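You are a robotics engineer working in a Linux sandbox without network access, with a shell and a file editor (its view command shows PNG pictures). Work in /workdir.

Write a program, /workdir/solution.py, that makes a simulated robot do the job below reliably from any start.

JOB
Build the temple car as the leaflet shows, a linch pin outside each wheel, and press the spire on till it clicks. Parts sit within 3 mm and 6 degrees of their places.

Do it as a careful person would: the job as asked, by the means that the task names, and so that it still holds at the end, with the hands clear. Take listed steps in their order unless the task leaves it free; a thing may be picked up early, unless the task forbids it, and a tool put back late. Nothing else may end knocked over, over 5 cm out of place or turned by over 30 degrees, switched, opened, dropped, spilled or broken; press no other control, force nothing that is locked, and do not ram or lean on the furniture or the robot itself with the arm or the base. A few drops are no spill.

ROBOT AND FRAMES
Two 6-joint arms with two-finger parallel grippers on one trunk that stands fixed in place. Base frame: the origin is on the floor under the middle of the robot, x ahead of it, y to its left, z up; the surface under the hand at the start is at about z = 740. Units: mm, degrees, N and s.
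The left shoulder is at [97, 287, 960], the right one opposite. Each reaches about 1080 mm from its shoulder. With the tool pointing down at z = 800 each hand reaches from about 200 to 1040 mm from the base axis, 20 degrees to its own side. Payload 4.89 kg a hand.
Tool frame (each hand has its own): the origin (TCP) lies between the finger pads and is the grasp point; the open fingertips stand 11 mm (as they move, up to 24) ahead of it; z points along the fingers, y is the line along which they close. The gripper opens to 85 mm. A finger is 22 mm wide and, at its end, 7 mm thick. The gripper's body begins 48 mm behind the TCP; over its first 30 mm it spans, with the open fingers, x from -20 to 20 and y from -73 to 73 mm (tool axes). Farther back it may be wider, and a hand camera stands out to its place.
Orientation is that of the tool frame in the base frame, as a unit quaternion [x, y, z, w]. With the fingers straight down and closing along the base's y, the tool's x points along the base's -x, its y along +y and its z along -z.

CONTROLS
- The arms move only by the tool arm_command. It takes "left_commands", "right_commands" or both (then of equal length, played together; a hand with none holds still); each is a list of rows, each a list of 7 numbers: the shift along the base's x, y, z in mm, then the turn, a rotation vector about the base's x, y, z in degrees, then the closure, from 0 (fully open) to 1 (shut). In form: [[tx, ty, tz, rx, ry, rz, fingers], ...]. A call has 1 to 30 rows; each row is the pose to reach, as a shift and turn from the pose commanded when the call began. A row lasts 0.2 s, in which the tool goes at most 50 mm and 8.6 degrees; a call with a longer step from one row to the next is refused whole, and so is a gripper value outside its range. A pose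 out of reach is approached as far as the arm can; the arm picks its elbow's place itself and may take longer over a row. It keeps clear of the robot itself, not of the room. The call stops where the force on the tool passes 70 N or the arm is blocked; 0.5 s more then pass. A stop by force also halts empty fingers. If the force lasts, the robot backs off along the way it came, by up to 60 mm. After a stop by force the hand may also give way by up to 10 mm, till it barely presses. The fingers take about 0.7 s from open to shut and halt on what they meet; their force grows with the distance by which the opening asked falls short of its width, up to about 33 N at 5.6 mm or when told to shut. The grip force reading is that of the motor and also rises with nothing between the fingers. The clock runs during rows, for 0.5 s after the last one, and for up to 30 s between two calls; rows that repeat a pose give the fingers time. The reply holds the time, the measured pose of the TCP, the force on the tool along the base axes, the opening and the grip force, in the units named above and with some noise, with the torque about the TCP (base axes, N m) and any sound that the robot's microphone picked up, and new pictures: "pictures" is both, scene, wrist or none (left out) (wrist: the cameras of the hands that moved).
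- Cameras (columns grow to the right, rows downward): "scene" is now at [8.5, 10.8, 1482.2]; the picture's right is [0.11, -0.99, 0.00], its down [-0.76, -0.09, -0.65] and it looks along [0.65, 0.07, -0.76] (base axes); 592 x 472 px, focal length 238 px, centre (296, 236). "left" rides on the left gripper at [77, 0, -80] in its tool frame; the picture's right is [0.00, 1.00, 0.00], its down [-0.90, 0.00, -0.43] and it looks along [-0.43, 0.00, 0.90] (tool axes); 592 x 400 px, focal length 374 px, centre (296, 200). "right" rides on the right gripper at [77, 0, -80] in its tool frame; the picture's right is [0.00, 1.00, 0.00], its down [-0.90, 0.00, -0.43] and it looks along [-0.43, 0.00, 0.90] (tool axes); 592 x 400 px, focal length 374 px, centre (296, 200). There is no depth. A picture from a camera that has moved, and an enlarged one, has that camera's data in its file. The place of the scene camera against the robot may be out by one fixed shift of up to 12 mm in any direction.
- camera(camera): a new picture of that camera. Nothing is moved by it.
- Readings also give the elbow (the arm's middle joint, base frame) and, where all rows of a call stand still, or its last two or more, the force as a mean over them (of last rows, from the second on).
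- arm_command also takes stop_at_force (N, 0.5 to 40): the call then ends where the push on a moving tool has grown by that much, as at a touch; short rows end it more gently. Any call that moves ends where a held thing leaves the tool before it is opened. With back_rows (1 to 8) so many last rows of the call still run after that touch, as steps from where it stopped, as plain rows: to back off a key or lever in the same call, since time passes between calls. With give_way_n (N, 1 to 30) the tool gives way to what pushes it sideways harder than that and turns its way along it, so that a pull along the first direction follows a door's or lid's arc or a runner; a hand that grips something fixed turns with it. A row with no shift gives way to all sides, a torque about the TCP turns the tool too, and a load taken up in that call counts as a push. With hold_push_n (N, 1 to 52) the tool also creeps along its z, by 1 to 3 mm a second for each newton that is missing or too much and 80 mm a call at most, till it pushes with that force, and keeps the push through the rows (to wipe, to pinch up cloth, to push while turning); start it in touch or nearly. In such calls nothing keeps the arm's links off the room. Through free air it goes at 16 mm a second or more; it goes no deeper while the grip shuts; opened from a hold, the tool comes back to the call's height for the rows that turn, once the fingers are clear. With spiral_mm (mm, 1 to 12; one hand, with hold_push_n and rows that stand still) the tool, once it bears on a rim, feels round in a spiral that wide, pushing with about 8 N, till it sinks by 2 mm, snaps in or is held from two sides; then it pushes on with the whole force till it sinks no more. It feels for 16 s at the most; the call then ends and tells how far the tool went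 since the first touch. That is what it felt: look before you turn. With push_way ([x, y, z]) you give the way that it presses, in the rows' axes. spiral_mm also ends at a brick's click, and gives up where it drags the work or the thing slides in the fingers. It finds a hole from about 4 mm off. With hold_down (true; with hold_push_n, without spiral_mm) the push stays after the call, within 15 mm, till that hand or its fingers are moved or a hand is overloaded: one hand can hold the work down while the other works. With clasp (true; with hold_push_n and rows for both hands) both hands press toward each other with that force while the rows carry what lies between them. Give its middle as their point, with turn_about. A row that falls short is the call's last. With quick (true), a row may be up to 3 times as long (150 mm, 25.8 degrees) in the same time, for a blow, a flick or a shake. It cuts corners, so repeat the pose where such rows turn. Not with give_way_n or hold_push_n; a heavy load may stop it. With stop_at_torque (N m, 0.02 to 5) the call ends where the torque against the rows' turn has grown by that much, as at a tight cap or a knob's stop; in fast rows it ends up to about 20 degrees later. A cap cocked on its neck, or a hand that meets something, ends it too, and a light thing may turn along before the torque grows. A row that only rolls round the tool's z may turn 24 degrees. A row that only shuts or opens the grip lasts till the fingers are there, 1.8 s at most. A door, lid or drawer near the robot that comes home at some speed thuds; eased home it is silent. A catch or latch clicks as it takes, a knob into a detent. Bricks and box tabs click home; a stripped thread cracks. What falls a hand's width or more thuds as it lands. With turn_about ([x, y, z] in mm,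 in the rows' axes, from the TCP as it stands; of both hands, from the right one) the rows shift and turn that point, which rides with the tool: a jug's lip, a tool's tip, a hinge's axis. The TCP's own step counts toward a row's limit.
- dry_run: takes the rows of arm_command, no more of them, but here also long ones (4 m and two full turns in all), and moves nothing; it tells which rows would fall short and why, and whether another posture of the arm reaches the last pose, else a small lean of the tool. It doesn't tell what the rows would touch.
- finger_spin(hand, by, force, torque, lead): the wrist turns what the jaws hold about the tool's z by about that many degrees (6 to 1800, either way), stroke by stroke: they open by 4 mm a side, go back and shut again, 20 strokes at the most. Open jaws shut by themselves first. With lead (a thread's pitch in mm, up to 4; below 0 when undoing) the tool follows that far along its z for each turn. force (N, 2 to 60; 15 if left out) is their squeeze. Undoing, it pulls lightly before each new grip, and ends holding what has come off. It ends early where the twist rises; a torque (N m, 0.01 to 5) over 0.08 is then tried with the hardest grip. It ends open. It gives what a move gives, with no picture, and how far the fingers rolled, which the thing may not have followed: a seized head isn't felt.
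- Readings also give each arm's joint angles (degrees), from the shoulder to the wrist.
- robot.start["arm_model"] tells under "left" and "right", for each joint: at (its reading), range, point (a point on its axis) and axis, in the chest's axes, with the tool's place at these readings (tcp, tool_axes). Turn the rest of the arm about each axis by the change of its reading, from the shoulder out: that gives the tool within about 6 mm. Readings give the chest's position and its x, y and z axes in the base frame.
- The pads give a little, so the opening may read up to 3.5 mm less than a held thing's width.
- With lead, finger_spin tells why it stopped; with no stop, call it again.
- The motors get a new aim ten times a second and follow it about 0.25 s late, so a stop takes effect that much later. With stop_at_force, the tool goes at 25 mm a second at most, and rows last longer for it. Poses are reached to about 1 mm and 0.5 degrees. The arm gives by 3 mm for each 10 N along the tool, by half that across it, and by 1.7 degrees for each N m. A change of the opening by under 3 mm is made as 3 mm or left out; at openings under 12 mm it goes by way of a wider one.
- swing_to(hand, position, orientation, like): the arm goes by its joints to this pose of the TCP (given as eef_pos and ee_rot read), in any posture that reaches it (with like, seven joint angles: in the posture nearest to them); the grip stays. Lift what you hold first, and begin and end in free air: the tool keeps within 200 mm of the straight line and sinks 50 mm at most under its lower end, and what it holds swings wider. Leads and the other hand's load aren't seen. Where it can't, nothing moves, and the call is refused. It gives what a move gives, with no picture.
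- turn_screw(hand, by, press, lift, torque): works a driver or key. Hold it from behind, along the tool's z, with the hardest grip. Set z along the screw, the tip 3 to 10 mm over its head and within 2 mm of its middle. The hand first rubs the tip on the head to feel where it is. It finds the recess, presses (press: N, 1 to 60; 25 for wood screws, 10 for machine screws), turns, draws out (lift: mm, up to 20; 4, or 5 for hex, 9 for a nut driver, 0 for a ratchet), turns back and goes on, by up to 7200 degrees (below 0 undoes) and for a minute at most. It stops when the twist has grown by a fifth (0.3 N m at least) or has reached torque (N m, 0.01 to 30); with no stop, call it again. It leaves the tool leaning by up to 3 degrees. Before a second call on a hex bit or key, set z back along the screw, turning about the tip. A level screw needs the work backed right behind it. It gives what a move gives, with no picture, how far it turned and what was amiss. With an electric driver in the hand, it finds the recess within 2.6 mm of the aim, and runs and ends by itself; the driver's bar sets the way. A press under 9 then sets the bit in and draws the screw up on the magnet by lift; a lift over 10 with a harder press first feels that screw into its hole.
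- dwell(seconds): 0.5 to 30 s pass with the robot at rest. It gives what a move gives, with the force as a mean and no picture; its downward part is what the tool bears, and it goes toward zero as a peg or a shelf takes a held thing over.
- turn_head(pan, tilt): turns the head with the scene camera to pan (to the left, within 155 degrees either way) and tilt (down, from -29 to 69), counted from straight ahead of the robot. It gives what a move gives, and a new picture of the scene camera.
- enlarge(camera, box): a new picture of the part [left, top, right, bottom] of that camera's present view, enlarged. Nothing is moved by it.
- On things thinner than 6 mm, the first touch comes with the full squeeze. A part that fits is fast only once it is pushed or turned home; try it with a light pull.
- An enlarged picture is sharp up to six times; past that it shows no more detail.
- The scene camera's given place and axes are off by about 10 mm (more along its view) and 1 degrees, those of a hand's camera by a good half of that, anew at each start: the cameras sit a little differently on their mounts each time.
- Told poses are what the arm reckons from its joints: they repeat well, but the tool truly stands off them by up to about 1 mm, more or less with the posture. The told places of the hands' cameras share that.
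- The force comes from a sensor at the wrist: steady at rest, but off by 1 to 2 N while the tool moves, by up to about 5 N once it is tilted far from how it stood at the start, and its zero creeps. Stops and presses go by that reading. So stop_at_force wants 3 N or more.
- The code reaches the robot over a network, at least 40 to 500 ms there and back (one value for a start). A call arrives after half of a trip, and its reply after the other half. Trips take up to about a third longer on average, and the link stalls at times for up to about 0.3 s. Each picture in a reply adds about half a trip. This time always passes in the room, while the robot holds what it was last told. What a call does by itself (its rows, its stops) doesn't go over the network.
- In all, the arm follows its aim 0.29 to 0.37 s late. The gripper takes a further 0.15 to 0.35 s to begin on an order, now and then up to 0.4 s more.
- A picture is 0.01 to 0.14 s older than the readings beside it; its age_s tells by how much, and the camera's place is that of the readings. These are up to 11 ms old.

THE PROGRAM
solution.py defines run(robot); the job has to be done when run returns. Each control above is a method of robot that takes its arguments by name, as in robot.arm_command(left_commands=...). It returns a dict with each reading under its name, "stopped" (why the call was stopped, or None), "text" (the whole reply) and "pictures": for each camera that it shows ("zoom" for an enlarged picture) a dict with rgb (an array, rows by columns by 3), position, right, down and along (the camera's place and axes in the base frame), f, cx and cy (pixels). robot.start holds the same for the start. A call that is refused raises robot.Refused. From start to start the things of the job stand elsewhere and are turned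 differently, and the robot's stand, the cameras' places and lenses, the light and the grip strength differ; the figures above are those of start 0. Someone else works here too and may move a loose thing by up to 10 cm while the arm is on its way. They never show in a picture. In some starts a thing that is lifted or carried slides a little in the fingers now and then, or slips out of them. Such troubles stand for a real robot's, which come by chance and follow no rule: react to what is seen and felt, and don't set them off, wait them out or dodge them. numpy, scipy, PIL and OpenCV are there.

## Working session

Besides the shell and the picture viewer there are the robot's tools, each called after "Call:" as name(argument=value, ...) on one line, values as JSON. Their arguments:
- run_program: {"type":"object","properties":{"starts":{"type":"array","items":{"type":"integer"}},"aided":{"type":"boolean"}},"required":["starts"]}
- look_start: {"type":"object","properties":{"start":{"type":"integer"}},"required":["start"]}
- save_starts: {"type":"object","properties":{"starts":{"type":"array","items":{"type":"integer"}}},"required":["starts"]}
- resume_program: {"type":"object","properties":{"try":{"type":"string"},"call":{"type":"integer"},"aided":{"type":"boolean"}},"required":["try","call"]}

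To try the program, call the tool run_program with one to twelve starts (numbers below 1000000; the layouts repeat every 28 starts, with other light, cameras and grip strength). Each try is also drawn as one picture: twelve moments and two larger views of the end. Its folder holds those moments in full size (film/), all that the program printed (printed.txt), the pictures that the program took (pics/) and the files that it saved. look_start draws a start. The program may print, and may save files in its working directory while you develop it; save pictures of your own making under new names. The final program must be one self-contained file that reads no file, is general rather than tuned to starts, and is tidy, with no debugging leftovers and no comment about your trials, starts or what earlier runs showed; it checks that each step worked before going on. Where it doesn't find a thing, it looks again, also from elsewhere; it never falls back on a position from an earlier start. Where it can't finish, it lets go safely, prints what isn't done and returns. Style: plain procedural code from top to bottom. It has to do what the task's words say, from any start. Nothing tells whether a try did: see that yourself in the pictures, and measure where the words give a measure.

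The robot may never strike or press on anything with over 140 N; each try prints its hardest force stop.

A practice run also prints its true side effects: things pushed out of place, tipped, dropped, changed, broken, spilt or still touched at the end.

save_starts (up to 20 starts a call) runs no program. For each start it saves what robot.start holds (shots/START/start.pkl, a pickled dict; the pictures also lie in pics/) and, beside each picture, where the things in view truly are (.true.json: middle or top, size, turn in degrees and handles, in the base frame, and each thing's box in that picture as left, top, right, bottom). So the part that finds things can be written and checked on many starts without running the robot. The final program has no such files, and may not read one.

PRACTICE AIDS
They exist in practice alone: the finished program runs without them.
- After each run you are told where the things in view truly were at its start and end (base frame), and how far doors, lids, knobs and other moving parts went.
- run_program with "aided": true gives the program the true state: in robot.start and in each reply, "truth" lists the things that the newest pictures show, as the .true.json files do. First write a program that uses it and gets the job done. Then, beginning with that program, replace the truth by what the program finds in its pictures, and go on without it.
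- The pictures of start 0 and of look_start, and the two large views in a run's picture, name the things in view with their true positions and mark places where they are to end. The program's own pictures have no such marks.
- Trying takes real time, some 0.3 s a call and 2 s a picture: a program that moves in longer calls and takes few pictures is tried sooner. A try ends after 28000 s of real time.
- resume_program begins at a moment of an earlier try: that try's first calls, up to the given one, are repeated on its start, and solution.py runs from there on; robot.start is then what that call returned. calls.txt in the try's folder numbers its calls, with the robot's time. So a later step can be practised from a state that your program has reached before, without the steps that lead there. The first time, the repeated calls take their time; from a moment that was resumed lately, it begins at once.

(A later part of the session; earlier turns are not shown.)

```bash
cd /workdir/dev; cat src/00_head.py src/10_geometry.py src/20_parts.py
```

```text
"""Builds the toy temple car of the leaflet: wheels, linch pins, urn, pillars, canopy, roof tiers, spire."""

from functools import lru_cache
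from itertools import product
from types import SimpleNamespace

import cv2
import numpy as np
from scipy import ndimage
from scipy.optimize import least_squares
from scipy.spatial import cKDTree
from scipy.spatial.transform import Rotation

X, Y, Z = np.eye(3)
RED, GREEN, GOLD, WOOD, CREAM, DARK, PLAIN, HOLE = range(8)


class Bag(SimpleNamespace):
    """A record that equals only itself."""
    __eq__ = object.__eq__
    __ne__ = object.__ne__
    __hash__ = object.__hash__

# ---------------------------------------------------------------- poses

def unit(v):
    v = np.asarray(v, float)
    return v / np.linalg.norm(v)


def pose(R=None, p=(0, 0, 0)):
    T = np.eye(4)
    if R is not None:
        T[:3, :3] = R
    T[:3, 3] = p
    return T


def shift(x, y=None, z=None):
    return pose(None, x if y is None else (x, y, z))


def turn(axis, degrees):
    x, y, z = {'x': X, 'y': Y, 'z': Z}[axis] if isinstance(axis, str) else unit(axis)
    K = np.array([[0, -z, y], [z, 0, -x], [-y, x, 0]])
    a = np.radians(degrees)
    return pose(np.eye(3) + np.sin(a) * K + (1 - np.cos(a)) * K @ K)


def inverse(T):
    return pose(T[:3, :3].T, -T[:3, :3].T @ T[:3, 3])


def apply(T, points):
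    return np.asarray(points, float) @ T[:3, :3].T + T[:3, 3]


def about(point, T):
    """The turn T, made about a point."""
    return shift(point) @ T @ shift(-np.asarray(point))


def rotation_vector(R):
    return Rotation.from_matrix(R[:3, :3]).as_rotvec()


def rotation(vector):
    return pose(Rotation.from_rotvec(vector).as_matrix())


def angle(a, b):
    return np.degrees(np.arccos(np.clip(unit(a) @ unit(b), -1, 1)))


def swing(a, b):
    """The shortest turn that takes direction a to direction b."""
    axis = np.cross(a, b)
    if np.linalg.norm(axis) < 1e-9:
        axis = np.cross(a, X if abs(unit(a)[0]) < 0.9 else Y)
    return turn(axis, angle(a, b))


def heading(v):
    return np.degrees(np.arctan2(v[1], v[0]))


def wrap(degrees):
    return (degrees + 180) % 360 - 180


def downward(yaw, lean=0, roll=0):
    """Fingers down, the camera's side facing yaw; a lean above 0 raises the camera."""
    return turn('z', yaw) @ turn('x', 180) @ turn('y', lean) @ turn('x', roll)


# ---------------------------------------------------------------- solids

def lathe(*rows, place=None):
    """A turned solid from rows (radius, height, colour up to the next row)."""
    return Bag(T=np.eye(4) if place is None else place, line=np.array([r[:2] for r in rows], float),
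               colours=np.array([r[2] for r in rows[:-1]]))


def block(x, y, z, colour):
    return np.array([x[0], y[0], z[0], x[1], y[1], z[1], colour], float)


def spot(centre, radius, colour):
    """The mouth of an upright hole."""
    return np.array([*centre, radius, colour], float)


def solid(lathes=(), blocks=(), spots=()):
    shape = Bag(lathes=list(lathes), blocks=np.array(blocks).reshape(-1, 7),
                spots=np.array(spots).reshape(-1, 5))
    shape.skin = skin_points(shape, 2.5)
    shape.centre = (shape.skin.min(0) + shape.skin.max(0)) / 2
    shape.radius = np.linalg.norm(shape.skin - shape.centre, axis=1).max() + 0.5
    shape.creases = crease_points(shape)
    return shape


def ring(radius, z, spacing):
    a = np.linspace(0, 2 * np.pi, max(8, int(2 * np.pi * radius / spacing)), endpoint=False)
    return (np.c_[radius * np.cos(a), radius * np.sin(a), np.full(len(a), z)],
            np.c_[-np.sin(a), np.cos(a), np.zeros(len(a))])


def skin_points(shape, spacing):
    points = []
    for body in shape.lathes:
        for a, b in zip(body.line[:-1], body.line[1:]):
            for s in np.linspace(0, 1, int(np.linalg.norm(b - a) / spacing) + 1, endpoint=False):
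                points.append(apply(body.T, ring(*(a + s * (b - a)), spacing)[0]))
        points.append(apply(body.T, ring(*body.line[-1], spacing)[0]))
    for b in shape.blocks:
        step = max(spacing, np.max(b[3:6] - b[:3]) / 80)
        ticks = [np.linspace(b[k], b[k + 3], int((b[k + 3] - b[k]) / step) + 2) for k in range(3)]
        for k in range(3):
            face = [t[[0, -1]] if j == k else t for j, t in enumerate(ticks)]
            points.append(np.stack(np.meshgrid(*face), -1).reshape(-1, 3))
    return np.concatenate(points)


def crease_points(shape):
    """Points and tangents along all edges that stay in place as the view changes."""
    points, tangents = [], []
    for body in shape.lathes:
        for radius, z in body.line:
            if radius > 1:
                p, t = ring(radius, z, 1.0 + radius / 25)
                points.append(apply(body.T, p))
                tangents.append(t @ body.T[:3, :3].T)
    for b in shape.blocks:
        for k in range(3):
            length = b[k + 3] - b[k]
            along = np.arange(b[k] + 1.5, b[k + 3] - 1, 2 + length / 80)
            for i in (0, 3):
                for j in (0, 3):
                    p = np.zeros((len(along), 3))
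                    p[:, k], p[:, (k + 1) % 3], p[:, (k + 2) % 3] = along, b[(k + 1) % 3 + i], b[(k + 2) % 3 + j]
                    points.append(p)
                    tangents.append(np.tile(np.eye(3)[k], (len(p), 1)))
    for x, y, z, radius, _ in shape.spots:
        p, t = ring(radius, z, 1.2)
        eye = np.array([x, y, z + 1e4])
        rays = p + (x, y, 0) - eye
        rays /= np.linalg.norm(rays, axis=1, keepdims=True)
        points.append(eye + cast(shape, np.eye(4), eye, rays)[0][:, None] * rays)
        tangents.append(t)
    return np.concatenate(points), np.concatenate(tangents)


def outline_points(shape, eye):
    """Edge points and tangents: the creases, and the flanks of round faces as seen from the eye."""
    points, tangents = [shape.creases[0]], [shape.creases[1]]
    for body in shape.lathes:
        e = apply(inverse(body.T), eye)
        far, bearing = np.hypot(e[0], e[1]) + 1e-9, np.arctan2(e[1], e[0])
        for (r0, z0), (r1, z1) in zip(body.line[:-1], body.line[1:]):
            if abs(z1 - z0) < 0.3:
                continue
            cosine = (r0 - (r1 - r0) / (z1 - z0) * (z0 - e[2])) / far
            if abs(cosine) >= 1:
                continue
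            count = max(1, round(np.hypot(r1 - r0, z1 - z0) / 1.2))
            s = (np.arange(count)[:, None] + 0.5) / count
            for a in (bearing + np.arccos(cosine), bearing - np.arccos(cosine)):
                p0 = np.array([r0 * np.cos(a), r0 * np.sin(a), z0])
                p1 = np.array([r1 * np.cos(a), r1 * np.sin(a), z1])
                points.append(apply(body.T, p0 + s * (p1 - p0)))
                tangents.append(np.tile(body.T[:3, :3] @ unit(p1 - p0), (count, 1)))
    return np.concatenate(points), np.concatenate(tangents)


def cast_lathe(body, eye, rays):
    to_local = inverse(body.T)
    o, d = apply(to_local, eye), rays @ to_local[:3, :3].T
    start = -(d @ o)
    o = o + start[:, None] * d
    (r0, z0), (r1, z1) = body.line[:-1].T, body.line[1:].T
    z1 = np.where(np.abs(z1 - z0) < 1e-3, z0 + 1e-3, z1)
    slope = (r1 - r0) / (z1 - z0)
    a, b = r0 + slope * (o[:, 2:] - z0), slope * d[:, 2:]
    A = (d[:, :2] ** 2).sum(1)[:, None] - b * b
    B = (o[:, :2] * d[:, :2]).sum(1)[:, None] - a * b
    C = (o[:, :2] ** 2).sum(1)[:, None] - a * a
    best = np.full(a.shape, np.inf)
    with np.errstate(invalid='ignore', divide='ignore'):
        root = np.sqrt(B * B - A * C)
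        for t in ((-B - root) / A, (-B + root) / A):
            z = o[:, 2:] + t * d[:, 2:]
            best = np.where(((z - z0) * (z - z1) <= 0) & (t < best), t, best)
    return best.min(1) + start, body.colours[best.argmin(1)]


def cast_blocks(blocks, eye, rays):
    d = np.where(np.abs(rays) < 1e-9, 1e-9, rays)[:, None]
    t0, t1 = (blocks[:, :3] - eye) / d, (blocks[:, 3:6] - eye) / d
    enter, leave = np.minimum(t0, t1).max(2), np.maximum(t0, t1).min(2)
    t = np.where((enter <= leave) & (enter > 0), enter, np.inf)
    return t.min(1), blocks[t.argmin(1), 6].astype(int)


def cast(shape, T, eye, rays):
    """Distance to the shape at pose T along each unit ray, and the colour that the ray meets."""
    eye, rays = apply(inverse(T), eye), rays @ T[:3, :3]
    depth, colour = np.full(len(rays), np.inf), np.full(len(rays), PLAIN)
    to_centre = shape.centre - eye
    along = rays @ to_centre
    near = np.flatnonzero((to_centre @ to_centre - along ** 2 < shape.radius ** 2) & (along > -shape.radius))
    if not len(near):
        return depth, colour
    hits = [cast_lathe(body, eye, rays[near]) for body in shape.lathes]
    if len(shape.blocks):
        hits.append(cast_blocks(shape.blocks, eye, rays[near]))
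    for t, c in hits:
        first = (t < depth[near]) & (t > 0)
        depth[near[first]], colour[near[first]] = t[first], c[first]
    met = np.flatnonzero(np.isfinite(depth))
    p = eye + depth[met, None] * rays[met]
    for x, y, z, radius, c in shape.spots:
        colour[met[(np.hypot(p[:, 0] - x, p[:, 1] - y) < radius) & (np.abs(p[:, 2] - z) < 0.9)]] = c
    return depth, colour


def cast_all(things, eye, rays):
    depth, colour = np.full(len(rays), np.inf), np.full(len(rays), PLAIN)
    for thing in things:
        t, c = cast(thing.shape, thing.T, eye, rays)
        first = t < depth
        depth[first], colour[first] = t[first], c[first]
    return depth, colour
# ---------------------------------------------------------------- the kit, in mm, each part standing on z = 0

DECK = 78.0
SIDE = 45.0
AXLE_HEIGHT, AXLE_OFFSET, AXLE_END, PIN_PLACE = 32.3, 46.0, 88.0, 75.6
POST = 31.0
PEG = 10.0
DRUM, TIER, MAST = 26.0, 24.0, 110.3
LEAFLET_LEAN = 31.0
CORNERS = [(1, 1), (1, -1), (-1, 1), (-1, -1)]


def tier_shape(rim, band, collar, colour):
    return solid([lathe((5.8, 0, colour), (rim, 0, CREAM), (rim, 3, CREAM), (band, 4.6, colour),
                        (collar, 13.4, colour), (collar, 17.2, CREAM), (collar, 20.3, colour),
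                        (collar, TIER, colour), (5.8, TIER, HOLE), (5.8, 0, HOLE))])


def kit_shapes():
    axle = [(0, -AXLE_END, WOOD), (5, -AXLE_END, WOOD), (7, 2.5 - AXLE_END, WOOD),
            (7, AXLE_END - 2.5, WOOD), (5, AXLE_END, WOOD), (0, AXLE_END, WOOD)]
    wide = (-SIDE, SIDE)
    return {
        'body': solid(
            [lathe(*axle, place=shift(0, s * AXLE_OFFSET, AXLE_HEIGHT) @ turn('y', 90)) for s in (1, -1)],
            [block(wide, (-81, 81), (66, DECK), RED), block(wide, (-74, 74), (54.5, 66), GOLD),
             block(wide, (-67, 67), (42.5, 54.5), GREEN), block(wide, (-60, 60), (18, 42.5), DARK),
             block((-40, 40), (-55, 55), (0, 18), DARK)],
            [spot((a * POST, b * POST, DECK), 5, HOLE) for a, b in CORNERS] + [spot((0, 0, DECK), 12.5, HOLE)]
            + [spot((a * PIN_PLACE, b * AXLE_OFFSET, AXLE_HEIGHT + 6.7), 3, HOLE) for a, b in CORNERS]),
        'wheel': solid([lathe(
            (7.6, -10, CREAM), (9, -11, GOLD), (11, -10, GOLD), (11, -6, GREEN), (16, -6, GOLD), (23, -6, RED),
            (28, -6, RED), (29, -5, RED), (29, 5, RED), (28, 6, RED), (23, 6, GOLD), (16, 6, GREEN),
            (11, 6, GOLD), (11, 10, GOLD), (9, 11, CREAM), (7.6, 10, HOLE), (7.6, -10, HOLE))]),
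        'pin': solid([lathe((0, 0, WOOD), (1.2, 0, WOOD), (2.4, 3, WOOD), (2.4, 19, GREEN), (5, 19, GREEN),
                            (6, 20, GREEN), (6, 32, GREEN), (4, 35, GREEN), (0, 35, GREEN))]),
        'urn': solid([lathe((0, 0, GOLD), (9.5, 0, GOLD), (11.7, 2, GOLD), (11.7, 12, GOLD), (10, 13, GOLD),
                            (13.5, 17, GOLD), (16, 24, GOLD), (14, 31, GOLD), (7, 36, GOLD), (11, 39, GOLD),
                            (6, 41, GOLD), (7, 44, GOLD), (1, 51, GOLD), (0, 51, GOLD))]),
        'pillar': solid([lathe(
            (0, 0, CREAM), (3, 0, CREAM), (4.5, 2, CREAM), (4.5, 10, GOLD), (8, 10, GOLD), (8, 16, GOLD),
            (6, 18.5, GOLD), (7.8, 22.3, GREEN), (6.2, 26.5, GREEN), (6.6, 38.2, GOLD), (7.8, 41.2, RED),
            (7.8, 49.2, GOLD), (6.6, 52.2, GREEN), (6.2, 63.5, GREEN), (7.8, 67.7, GOLD), (6, 71.5, GOLD),
            (8, 74, GOLD), (8, 80, RED), (4.5, 80, CREAM), (4.5, 88, CREAM), (3, 90, CREAM), (0, 90, CREAM))]),
        'canopy': solid(
            [lathe((25, 10, RED), (25, DRUM, RED), (5, DRUM, WOOD), (5, MAST - 3, WOOD), (3, MAST, WOOD),
                   (0, MAST, WOOD))],
            [block((-47, 47), (-47, 47), (0, 10), GOLD)],
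            [spot((a * POST, b * POST, 10), 5.6, HOLE) for a, b in CORNERS]),
        'green tier': tier_shape(46, 42, 26, GREEN),
        'red tier': tier_shape(37, 33.5, 20, RED),
        'yellow tier': tier_shape(28, 25, 14, GOLD),
        'spire': solid([lathe((0, 12, HOLE), (5.2, 12, HOLE), (5.2, 2, GOLD), (7, 0, GOLD), (11, 0, GOLD),
                              (11, 14, GOLD), (8, 14, GOLD), (12, 19, GOLD), (11.5, 24, GOLD), (4, 29, GOLD),
                              (7, 32, GOLD), (3, 35.7, GOLD), (0.5, 46, GOLD), (0, 46, GOLD))]),
        'pillar rack': solid([], [block((-45, 45), (-13, 13), (0, 12), WOOD)]),
        'pin rack': solid([], [block((-38, 38), (-12, 12), (0, 21), WOOD)],
                          [spot((s * 25.5, 0, 21), 3, HOLE) for s in (1, -1)]),
        'wheel rack': solid([], [block((-21, 21), (7, 13), (0, 8), WOOD), block((-21, 21), (-13, -7), (0, 8), WOOD),
                                 block((20, 26), (-7, 7), (0, 5), WOOD), block((-26, -20), (-7, 7), (0, 5), WOOD)]),
        'leaflet': solid([], [block((0, 2), (-215, 215), (0, 305), CREAM)]),
    }


SHAPES = kit_shapes()

RACKS = ('pillar rack', 'pin rack', 'wheel rack')
ON_MAST = ('green tier', 'red tier', 'yellow tier', 'spire')

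# How each thing can rest on the table: the tilt of its z, and the range of turns in which it looks different.
RESTS = {'body': [(0, 180)], 'wheel': [(90, 180), (0, 0)], 'pin': [(90, 360)], 'urn': [(0, 0), (80.5, 360)],
         'pillar': [(0, 0), (90, 360)], 'canopy': [(0, 90)], 'green tier': [(0, 0)], 'red tier': [(0, 0)],
         'yellow tier': [(0, 0)], 'spire': [(85, 360), (0, 0)],
         'pillar rack': [(0, 180)], 'pin rack': [(0, 180)], 'wheel rack': [(0, 180)]}

# How things may also lie after a fall.
UPSETS = {'pin': [(180, 0)], 'canopy': [(113.5, 360)], 'green tier': [(180, 0)], 'red tier': [(180, 0)],
          'yellow tier': [(180, 0)]}


def grip(use, way, height, width, depth, offset=0):
    """A way to hold a part: at a height on its z, the fingertips `depth` past that place."""
    axes = {'top': turn('x', 180), 'bottom': np.eye(4), 'side': turn('y', -90), 'other side': turn('y', 90),
            'ends': turn('y', 90) @ turn('z', 90), 'other ends': turn('y', 90) @ turn('z', -90)}[way]
    return Bag(use=use, frame=shift(0, 0, height) @ axes, offset=offset, width=width, depth=depth, slant=37)


def rim_grip(width):
    """The way to hold a tier that lies upside down: aslant across its rim, so that the other hand can turn it over."""
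    return Bag(use='give', frame=shift(0, 0, 1.5) @ turn('y', 55), offset=0, width=width, depth=8, slant=60)


def contact(held, lean):
    """The tool's axes, at the middle of the pads' touch, for a grip that leans by this much."""
    return held.frame @ turn('y', lean) @ shift(held.offset, 0, 0)


def side_grips(use, heights, width, depth):
    return [grip(use, way, height, width, depth) for height in heights for way in ('side', 'other side')]


def end_grips(length, depth):
    return [grip('spare', way, length / 2, length, depth, offset)
            for offset in (0, 7, -7) for way in ('ends', 'other ends')]


# The first grip is the one for mounting; 'give' grips leave room for it; 'spare' ones only move the part.
GRIPS = {
    'wheel': [grip('mount', 'side', 0, 57.5, 8, 6.5), grip('give', 'top', 0, 57.5, 7),
              *side_grips('spare', (0, 10), 57.5, 5), grip('spare', 'ends', 0, 12, -13)],
    'pin': [grip('mount', 'top', 29, 12, 5.5, 4), *side_grips('give', (5,), 4.8, 6),
            *side_grips('spare', (33, 39), 12, 6), *side_grips('spare', (-2, -5), 4.8, 6), *end_grips(35, 6),
            grip('spare', 'bottom', 7, 4.8, 6)],
    'urn': [grip('mount', 'top', 24, 31.5, 7), *side_grips('give', (-1,), 23.4, 8),
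            *side_grips('spare', (24, 31), 31.5, 8)],
    'pillar': [grip('mount', 'top', 73, 15.8, 8), *side_grips('give', (33, 16), 15.8, 7),
               *side_grips('spare', (57, 74), 15.8, 7)],
    'canopy': [grip('mount', 'top', 82, 10, 12), *side_grips('spare', (55,), 10, 9)],
    'green tier': [grip('mount', 'top', 20, 52, 5)],
    'red tier': [grip('mount', 'top', 20, 40, 5), rim_grip(74)],
    'yellow tier': [grip('mount', 'top', 20, 28, 5), rim_grip(56)],
    'spire': [grip('mount', 'top', 21, 24, 5), *side_grips('give', (0,), 22, 8), *side_grips('spare', (-6,), 22, 8),
              *side_grips('spare', (22, 29), 24, 8), *end_grips(46, 8)],
}


def leaflet_steps():
    """The places on the body in the leaflet's order; each part goes in against its own z, for `stroke` mm."""
    roof = DECK + 70
    places = [('wheel', shift(a * 56.5, b * AXLE_OFFSET, AXLE_HEIGHT) @ turn('y', 90 * a), 42.5) for a, b in CORNERS]
    places += [('pin', shift(a * PIN_PLACE, b * AXLE_OFFSET, AXLE_HEIGHT - 12), 19) for a, b in CORNERS]
    places += [('urn', shift(0, 0, DECK - 12), 12)]
    places += [('pillar', shift(a * POST, b * POST, DECK - PEG), PEG) for a, b in CORNERS]
    places += [('canopy', shift(0, 0, roof), PEG)]
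    places += [(name, shift(0, 0, roof + DRUM + k * TIER), MAST - DRUM - k * TIER)
               for k, name in enumerate(ON_MAST)]
    return [Bag(name=name, seat=seat, stroke=stroke, part=None, seen=False, felt=False)
            for name, seat, stroke in places]
```

```bash
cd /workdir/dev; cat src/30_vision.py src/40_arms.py
```

```text
# ---------------------------------------------------------------- pictures

def make_view(picture, fix, balance):
    """A picture with its camera pose, corrected by the calibration `fix`."""
    told = pose(np.array([picture['right'], picture['down'], picture['along']], float).T, picture['position'])
    u, _, vt = np.linalg.svd(told[:3, :3])
    told[:3, :3] = u @ vt
    return Bag(rgb=np.asarray(picture['rgb']), told=told, T=told @ fix, balance=balance, colours=None, fingers=[],
               f=float(picture['f']), c=np.array([picture['cx'], picture['cy']], float))


def project(view, points):
    p = (np.asarray(points, float) - view.T[:3, 3]) @ view.T[:3, :3]
    return view.c + view.f * p[..., :2] / np.maximum(p[..., 2:], 1.0)


def rays_of(view, pixels):
    d = np.concatenate([(pixels - view.c) / view.f, np.ones((len(pixels), 1))], 1) @ view.T[:3, :3].T
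    return d / np.linalg.norm(d, axis=1, keepdims=True)


def on_level(view, pixels, z):
    d = rays_of(view, np.atleast_2d(np.asarray(pixels, float)))
    return view.T[:3, 3] + d * (z - view.T[2, 3]) / d[:, 2:]


def inside(view, pixels, margin=0):
    height, width = view.rgb.shape[:2]
    return ((pixels >= margin) & (pixels <= (width - margin, height - margin))).all(-1)


def sample(image, pixels):
    q = (pixels - 0.5).astype(np.float32)
    return cv2.remap(image, q[..., 0], q[..., 1], cv2.INTER_LINEAR, borderMode=cv2.BORDER_REPLICATE)


def ramp(x, a, b):
    return np.clip((x - a) / (b - a), 0, 1)


def grey_balance(rgb):
    """Channel gains that make the table top, the commonest pale colour, a neutral grey."""
    p = rgb[::4, ::4].reshape(-1, 3).astype(np.float32) + 1
    p = p[(p.min(1) > 50) & (p.max(1) < 235) & (p.min(1) > 0.72 * p.max(1))]
    if len(p) < 200:
        return np.ones(3, np.float32)
    return 1 / np.median(p / p.mean(1, keepdims=True), axis=0)


def colours_of(view):
    """For each colour class a map of how well each pixel fits it, from 0 to 1."""
    if view.colours is None:
        view.smooth = cv2.GaussianBlur(view.rgb.astype(np.float32) * (view.balance / 255), (0, 0), 0.7)
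        hue, saturation, value = cv2.split(cv2.cvtColor(view.smooth, cv2.COLOR_RGB2HSV))
        hue = np.where(hue > 270, hue - 360, hue)
        s = saturation * value / (value + 0.07)
        warm = ramp(hue, 12, 22) * ramp(hue, 70, 55)
        plain = ramp(s, 0.22, 0.1)
        pale = value[(plain > 0.9) & (value > 0.2)]
        grey = view.grey = np.median(pale) if len(pale) > 500 else 0.5
        bright = ramp(value / grey, 1.05, 1.35)
        maps = np.zeros((8,) + hue.shape, np.float32)
        maps[RED] = ramp(hue, -40, -25) * ramp(hue, 22, 12) * ramp(s, 0.16, 0.36)
        maps[GREEN] = ramp(hue, 65, 90) * ramp(hue, 190, 170) * ramp(s, 0.12, 0.3)
        maps[GOLD] = warm * ramp(s, 0.38, 0.58)
        maps[WOOD] = warm * ramp(s, 0.1, 0.24) * ramp(s, 0.72, 0.55)
        maps[CREAM] = np.maximum(warm * ramp(s, 0.07, 0.16), bright) * ramp(s, 0.5, 0.33)
        maps[DARK] = ramp(value / grey, 0.6, 0.3)
        maps[PLAIN] = plain
        view.colours, view.glare = maps, ramp(value / grey, 1.25, 1.6) * plain
    return view.colours


# ---------------------------------------------------------------- fitting a shape to the edges in pictures

def visible_edges(view, thing, others):
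    """Edge points of a thing that show in the view, with the colours to expect on both sides."""
    eye = view.T[:3, 3]
    points, tangents = outline_points(thing.shape, apply(inverse(thing.T), eye))
    world = apply(thing.T, points)
    pixels = project(view, world)
    along = project(view, world + 0.1 * tangents @ thing.T[:3, :3].T) - pixels
    length = np.linalg.norm(along, axis=1)
    far = np.linalg.norm(world - eye, axis=1)
    keep = inside(view, pixels, 4) & (length > 0.015 * view.f / far)
    points, pixels, far = points[keep], pixels[keep], far[keep]
    normals = along[keep][:, ::-1] * (1, -1) / length[keep, None]

    def sides(things, offset):
        both = np.concatenate([pixels - offset[:, None] * normals, pixels + offset[:, None] * normals])
        depth, colour = cast_all(things, eye, rays_of(view, both))
        return depth.reshape(2, -1) - far, colour.reshape(2, -1)

    depth, colour = sides([thing], 0.02 * view.f / far)
    keep = (np.abs(depth.min(0)) < 1.8) & (colour[0] != colour[1])
    points, pixels, normals, far, own = points[keep], pixels[keep], normals[keep], far[keep], colour[:, keep]
    owned = np.abs(depth[:, keep]) < 1.8
    depth, colour = sides([thing] + list(others) + view.fingers, np.maximum(1.5, 0.4 * view.f / far))
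    keep = (depth.min(0) > -5) & (colour[0] != colour[1]) & ((colour == own) | ~owned).all(0)
    keep &= (colour.min(0) != GREEN) | (colour.max(0) != DARK)
    return Bag(points=points[keep], normals=normals[keep], colour=colour[:, keep], owned=owned[:, keep])


def match_edges(view, edges, T, reach):
    """Looks along each edge's normal, up to `reach` mm, for the expected change of colour."""
    world = apply(T, edges.points)
    pixels = project(view, world)
    scale = view.f / np.linalg.norm(world.mean(0) - view.T[:3, 3])
    step = max(0.7, reach * scale / 16)
    half, flank = int(np.ceil(max(reach * scale, 2.5) / step)), int(np.clip(0.9 * scale / step, 3, 6))
    offsets = np.arange(-half - 2 * flank, half + 2 * flank + 1) * step
    line = pixels[:, None] + offsets[None, :, None] * edges.normals[:, None]
    aside = edges.normals[:, None, ::-1] * (1, -1)
    maps = colours_of(view)
    rgb = sum(sample(view.smooth, line + k * aside) for k in (-1, 0, 1)) / 3
    fits = np.stack([sample(m, line) for m in maps])
    rows = np.arange(len(pixels))
    value = rgb.max(2)
    fits[HOLE] = ramp(value / (value.max(1, keepdims=True) + 1e-3), 0.95, 0.6)
    fits[GREEN] = np.maximum(fits[GREEN], 0.7 * ramp(value / view.grey, 0.2, 0.1))
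    own = [fits[edges.colour[k], rows] * edges.owned[k][:, None] for k in (0, 1)]
    total = np.pad(np.cumsum(own[1] - own[0], 1), ((0, 0), (1, 0)))
    span = np.arange(2 * flank, 2 * flank + 2 * half + 1)
    score = (total[:, span + flank + 1] - total[:, span + 1] - total[:, span] + total[:, span - flank]) / flank
    score /= np.maximum(1, edges.owned.sum(0) * 0.7)[:, None]
    best = span[(score * np.exp(-0.35 * (offsets[span] / offsets[span[-1]]) ** 2)).argmax(1)]
    strength = score[rows, best - span[0]]
    window = rgb[rows[:, None], best[:, None] + np.arange(-flank - 1, flank + 2)]
    contrast = window[:, -2:].mean(1) - window[:, :2].mean(1)
    rise = np.maximum(((window[:, 2:] - window[:, :-2]) * contrast[:, None]).sum(2), 0)
    rise = np.maximum(rise - 0.4 * rise.max(1, keepdims=True), 0) + 1e-9
    found = offsets[best] + step * (rise * np.arange(-flank, flank + 1)).sum(1) / rise.sum(1)
    target = pixels + found[:, None] * edges.normals
    weight = ramp(strength, 0.2, 0.55) * ramp(np.linalg.norm(contrast, axis=1), 0.03, 0.1) * inside(view, target, 2)
    return target, weight


def edge_terms(view, edges, T, target, pivot):
    """Distances (mm) of the edges from their matches, and their change with a small shift and turn."""
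    world = apply(T, edges.points)
    local = apply(inverse(view.T), world)
    error = ((project(view, world) - target) * edges.normals).sum(1) * local[:, 2] / view.f
    push = np.c_[edges.normals, -(edges.normals * local[:, :2]).sum(1) / local[:, 2]] @ view.T[:3, :3].T
    return error, np.c_[push, np.cross(world - pivot, push)]


def stiffness(shifts, turns, axes=np.eye(3)):
    """Prior weights for a pose that is known to within these mm and degrees along the given axes."""
    K = np.zeros((6, 6))
    K[:3, :3] = axes @ np.diag(np.asarray(shifts, float) ** -2) @ axes.T
    K[3:, 3:] = axes @ np.diag(np.radians(turns) ** -2.0) @ axes.T
    return K


def robust(error, weight, reach):
    return weight * np.maximum(1 - (error / max(0.7, reach)) ** 2, 0) ** 2 / max(0.4, 0.4 * reach) ** 2


def fit(thing, views, prior, others=(), stages=(6, 3, 1.5, 0.8)):
    """The pose near thing.T that fits the views best, with the share of its edges found there."""
    trial = Bag(shape=thing.shape, T=thing.T.copy(), share=0.0, count=0, certainty=np.zeros((6, 6)))
    home = apply(thing.T, thing.shape.centre)
    for reach in stages:
        seen = [(view, visible_edges(view, trial, others)) for view in views]
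        seen = [(view, edges) for view, edges in seen if len(edges.points) > 5]
        if not seen:
            trial.share, trial.count = 0.0, 0
            break
        for _ in range(2):
            matches = [match_edges(view, edges, trial.T, reach) for view, edges in seen]
            weight = np.concatenate([w for _, w in matches])
            for _ in range(4):
                pivot = apply(trial.T, thing.shape.centre)
                terms = [edge_terms(v, e, trial.T, m[0], pivot) for (v, e), m in zip(seen, matches)]
                error, J = (np.concatenate(t) for t in zip(*terms))
                w = robust(error, weight, reach * 1.2)
                away = np.r_[pivot - home, rotation_vector(trial.T @ inverse(thing.T))]
                trial.certainty = J.T @ (J * w[:, None])
                d = -np.linalg.solve(trial.certainty + prior, J.T @ (w * error) + prior @ away)
                trial.T = shift(d[:3]) @ about(pivot, rotation(d[3:])) @ trial.T
        grain = np.concatenate([np.full(len(e.points), np.linalg.norm(home - v.T[:3, 3]) / v.f) for v, e in seen])
        trial.share, trial.count = float(np.mean((weight > 0.3) & (np.abs(error) < 0.5 + grain))), len(error)
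    return trial


def solve_mount(views, fits, T, doubt):
    """The camera correction and the body's level pose, its height within `doubt`, that reconcile single views."""
    centre = SHAPES['body'].centre
    posture = np.diag([0.35 ** 2] * 3 + [np.radians(0.08) ** 2] * 3)
    seen = [inverse(view.T) @ found.T for view, found in zip(views, fits)]
    weights = [np.linalg.cholesky(np.linalg.inv(np.linalg.inv(found.certainty + 1e-3 * np.eye(6)) + posture)).T
               for found in fits]

    def unpack(x):
        return shift(x[:3]) @ rotation(x[3:6]), shift(x[6:9]) @ about(T[:3, 3], turn('z', x[9])) @ T

    def errors(x):
        fix, body = unpack(x)
        out = [x[:3] / 6, x[3:6] / np.radians(0.8), x[8:9] / doubt]
        for view, M, W in zip(views, seen, weights):
            there = view.told @ fix @ M
            out.append(W @ np.r_[apply(there, centre) - apply(body, centre), rotation_vector(there @ inverse(body))])
        return np.concatenate(out)

    return unpack(least_squares(errors, np.zeros(10), loss='soft_l1', f_scale=2, x_scale='jac').x)
# ---------------------------------------------------------------- the arms' reach and the room that they take

HANDS = ('left', 'right')
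SHOULDER = np.array([60.0, 420.0, 960.0])
UPPER_ARM, FOREARM, WRIST_OFFSET, WRIST_LINK, TOOL_LENGTH = 425.0, 392.2, 133.5, 100.0, 242.0
JOINT_LOW = np.array([-120, -70, 14, -20, 25, -171])
JOINT_HIGH = np.array([120, 100, 155, 205, 155, 171])
MIRROR = np.diag([1.0, -1.0, 1.0, 1.0])
REACH, FULL_OPENING = 1080.0, 85.2
CAMERA = shift(77, 0, -80) @ turn('y', -25.46) @ turn('z', 90)


def other(hand):
    return 'right' if hand == 'left' else 'left'


def side(hand):
    return 1 if hand == 'left' else -1


def shoulder(hand):
    return SHOULDER * (1, side(hand), 1)


def solve_arm(hand, T):
    """Joint angles and the points from elbow to wrist for a tool pose, or None out of reach."""
    if hand == 'right':
        T = MIRROR @ T @ MIRROR
    x, z = T[:3, 0], T[:3, 2]
    wrist = T[:3, 3] - TOOL_LENGTH * z - SHOULDER
    radius = np.hypot(wrist[0], wrist[1])
    if radius < 2 * WRIST_OFFSET:
        return None
    bearing = np.arctan2(wrist[1], wrist[0]) + np.arcsin(WRIST_OFFSET / radius)
    out, across = np.array([np.cos(bearing), np.sin(bearing), 0]), np.array([-np.sin(bearing), np.cos(bearing), 0])
    if abs(z @ across) > 0.99:
        return None
    link = unit(np.array([-z[2] * across[1], z[2] * across[0], z[0] * across[1] - z[1] * across[0]]))
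    knee = wrist - WRIST_LINK * link
    far, high = knee @ out, knee[2]
    cosine = (far ** 2 + high ** 2 - UPPER_ARM ** 2 - FOREARM ** 2) / (2 * UPPER_ARM * FOREARM)
    if abs(cosine) > 1.1:
        return None
    bend = np.arccos(np.clip(cosine, -1, 1))
    lift = np.arctan2(far, high) - np.arctan2(FOREARM * np.sin(bend), UPPER_ARM + FOREARM * cosine)
    joints = np.degrees([-bearing, lift, bend, lift + bend + np.pi / 2 - np.arctan2(link @ out, link[2]),
                         np.pi / 2 + np.arcsin(z @ across), np.arctan2(-link @ T[:3, 1], -link @ x)])
    elbow = UPPER_ARM * (np.sin(lift) * out + np.cos(lift) * Z)
    points = SHOULDER + np.array([elbow, knee + WRIST_OFFSET * across, knee, wrist, wrist + 70 * z])
    return Bag(joints=joints, points=points * (1, side(hand), 1))


def reaches(hand, T, spare=0):
    arm = solve_arm(hand, T)
    return arm is not None and (arm.joints > JOINT_LOW + spare).all() and (arm.joints < JOINT_HIGH - spare).all()


def tool_axes(hand, joints):
    """The tool's orientation at these joint angles."""
    q = joints
    T = turn('z', -q[0]) @ turn('y', q[1] + q[2] - q[3]) @ turn('x', q[4] - 90) @ turn('z', q[5]) @ downward(180)
    return (T if hand == 'left' else MIRROR @ T @ MIRROR)[:3, :3]


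def fingertip(width):
    """How far the fingertips stand ahead of the TCP at an opening."""
    return float(np.interp(width, [0, 12, 30, 42, 57, 72, 85], [24, 24.4, 23.7, 22.3, 19.6, 15.7, 11.2]))


def finger_blocks(width, opening=None):
    """The fingers in tool axes, over their whole stroke from `width` to `opening`."""
    inner, outer = width / 2, (opening or width) / 2
    front, back = fingertip(width), fingertip(opening or width)
    blocks = []
    for s in (1, -1):
        blocks += [block((-11, 11), sorted((s * inner, s * (outer + 7))), (back - 38, front), DARK),
                   block((-8, 8), sorted((s * (inner + 6), s * (outer + 13.5))), (back - 45, front - 6), DARK),
                   block((-14.5, 14.5), sorted((s * inner, s * (outer + 14))), (back - 59, front - 38), DARK),
                   block((-13, 13), sorted((s * inner, s * (outer + 33))), (back - 59, front - 44), DARK)]
    return np.array(blocks)


def hand_blocks(width, opening=None):
    linkage = 67 + (opening or width) / 9
    return np.r_[finger_blocks(width, opening), [
        block((-20, 20), (-linkage, linkage), (-100, -48), DARK),
        block((-20, 20), (6, linkage), (-48, fingertip(width) - 58), DARK),
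        block((-20, 20), (-linkage, -6), (-48, fingertip(width) - 58), DARK),
        block((-39, 39), (-39, 39), (-200, -98), DARK),
        block((-58, -30), (-20, 20), (-126, -83), DARK),
        block((38, 100), (-19, 19), (-130, -81), DARK)]]


def block_corners(blocks):
    return blocks[:, [[i, j, k] for i in (0, 3) for j in (1, 4) for k in (2, 5)]].reshape(-1, 3)


def block_gaps(blocks, points):
    """How far each point is from the blocks, up to 40 mm; all in the same axes."""
    gaps = np.full(len(points), 40.0)
    near = ((points > blocks[:, :3].min(0) - 40) & (points < blocks[:, 3:6].max(0) + 40)).all(1)
    p = points[near][:, None]
    d = np.maximum(np.maximum(blocks[:, :3] - p, p - blocks[:, 3:6]), 0)
    gaps[near] = np.minimum(40, np.sqrt(np.einsum('ijk,ijk->ij', d, d).min(1)))
    return gaps


def block_gap(blocks, points):
    return float(block_gaps(blocks, points).min(initial=40))


def swept(blocks, way):
    """The room that blocks take while they move along a way."""
    return blocks + np.r_[np.minimum(way, 0), np.maximum(way, 0), 0]


def arm_gap(hand, T, points):
    """The least distance of forearm and wrist from the table and from points."""
    arm = solve_arm(hand, T)
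    if arm is None:
        return -100.0
    gap = arm.points[:, 2].min() - S.table.z
    points = points[points[:, 2] > arm.points[:, 2].min() - 110]
    for a, b in zip(arm.points[:-1], arm.points[1:]):
        if len(points):
            s = np.clip((points - a) @ (b - a) / ((b - a) @ (b - a)), 0, 1)
            gap = min(gap, np.linalg.norm(points - a - s[:, None] * (b - a), axis=1).min())
    return gap - 62


def cloud(things, near=None, within=330):
    """Surface points of the things, as far as they lie near a place."""
    points = np.concatenate([apply(t.T, t.shape.skin) for t in things] + [np.zeros((0, 3))])
    return points if near is None else points[np.linalg.norm(points - near, axis=1) < within]


def hand_cloud(hand, T, width):
    """Points on a hand and its wrist, as an obstacle for the other one."""
    points = apply(T, skin_points(Bag(lathes=[], blocks=hand_blocks(width)), 4))
    joints = solve_arm(hand, T).points
    ball = np.array([(i, j, k) for i in (-1, 0, 1) for j in (-1, 0, 1) for k in (-1, 0, 1) if i or j or k], float)
    ball *= 45 / np.linalg.norm(ball, axis=1, keepdims=True)
    along = np.concatenate([np.linspace(a, b, 8) for a, b in zip(joints[:-1], joints[1:])])
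    return np.r_[points, (along[:, None] + ball).reshape(-1, 3)]


def thinned(points, cell=7.0):
    keys = np.floor(points / cell).astype(np.int64) @ np.array([1, 1 << 12, 1 << 24])
    return points[np.unique(keys, return_index=True)[1]]
```

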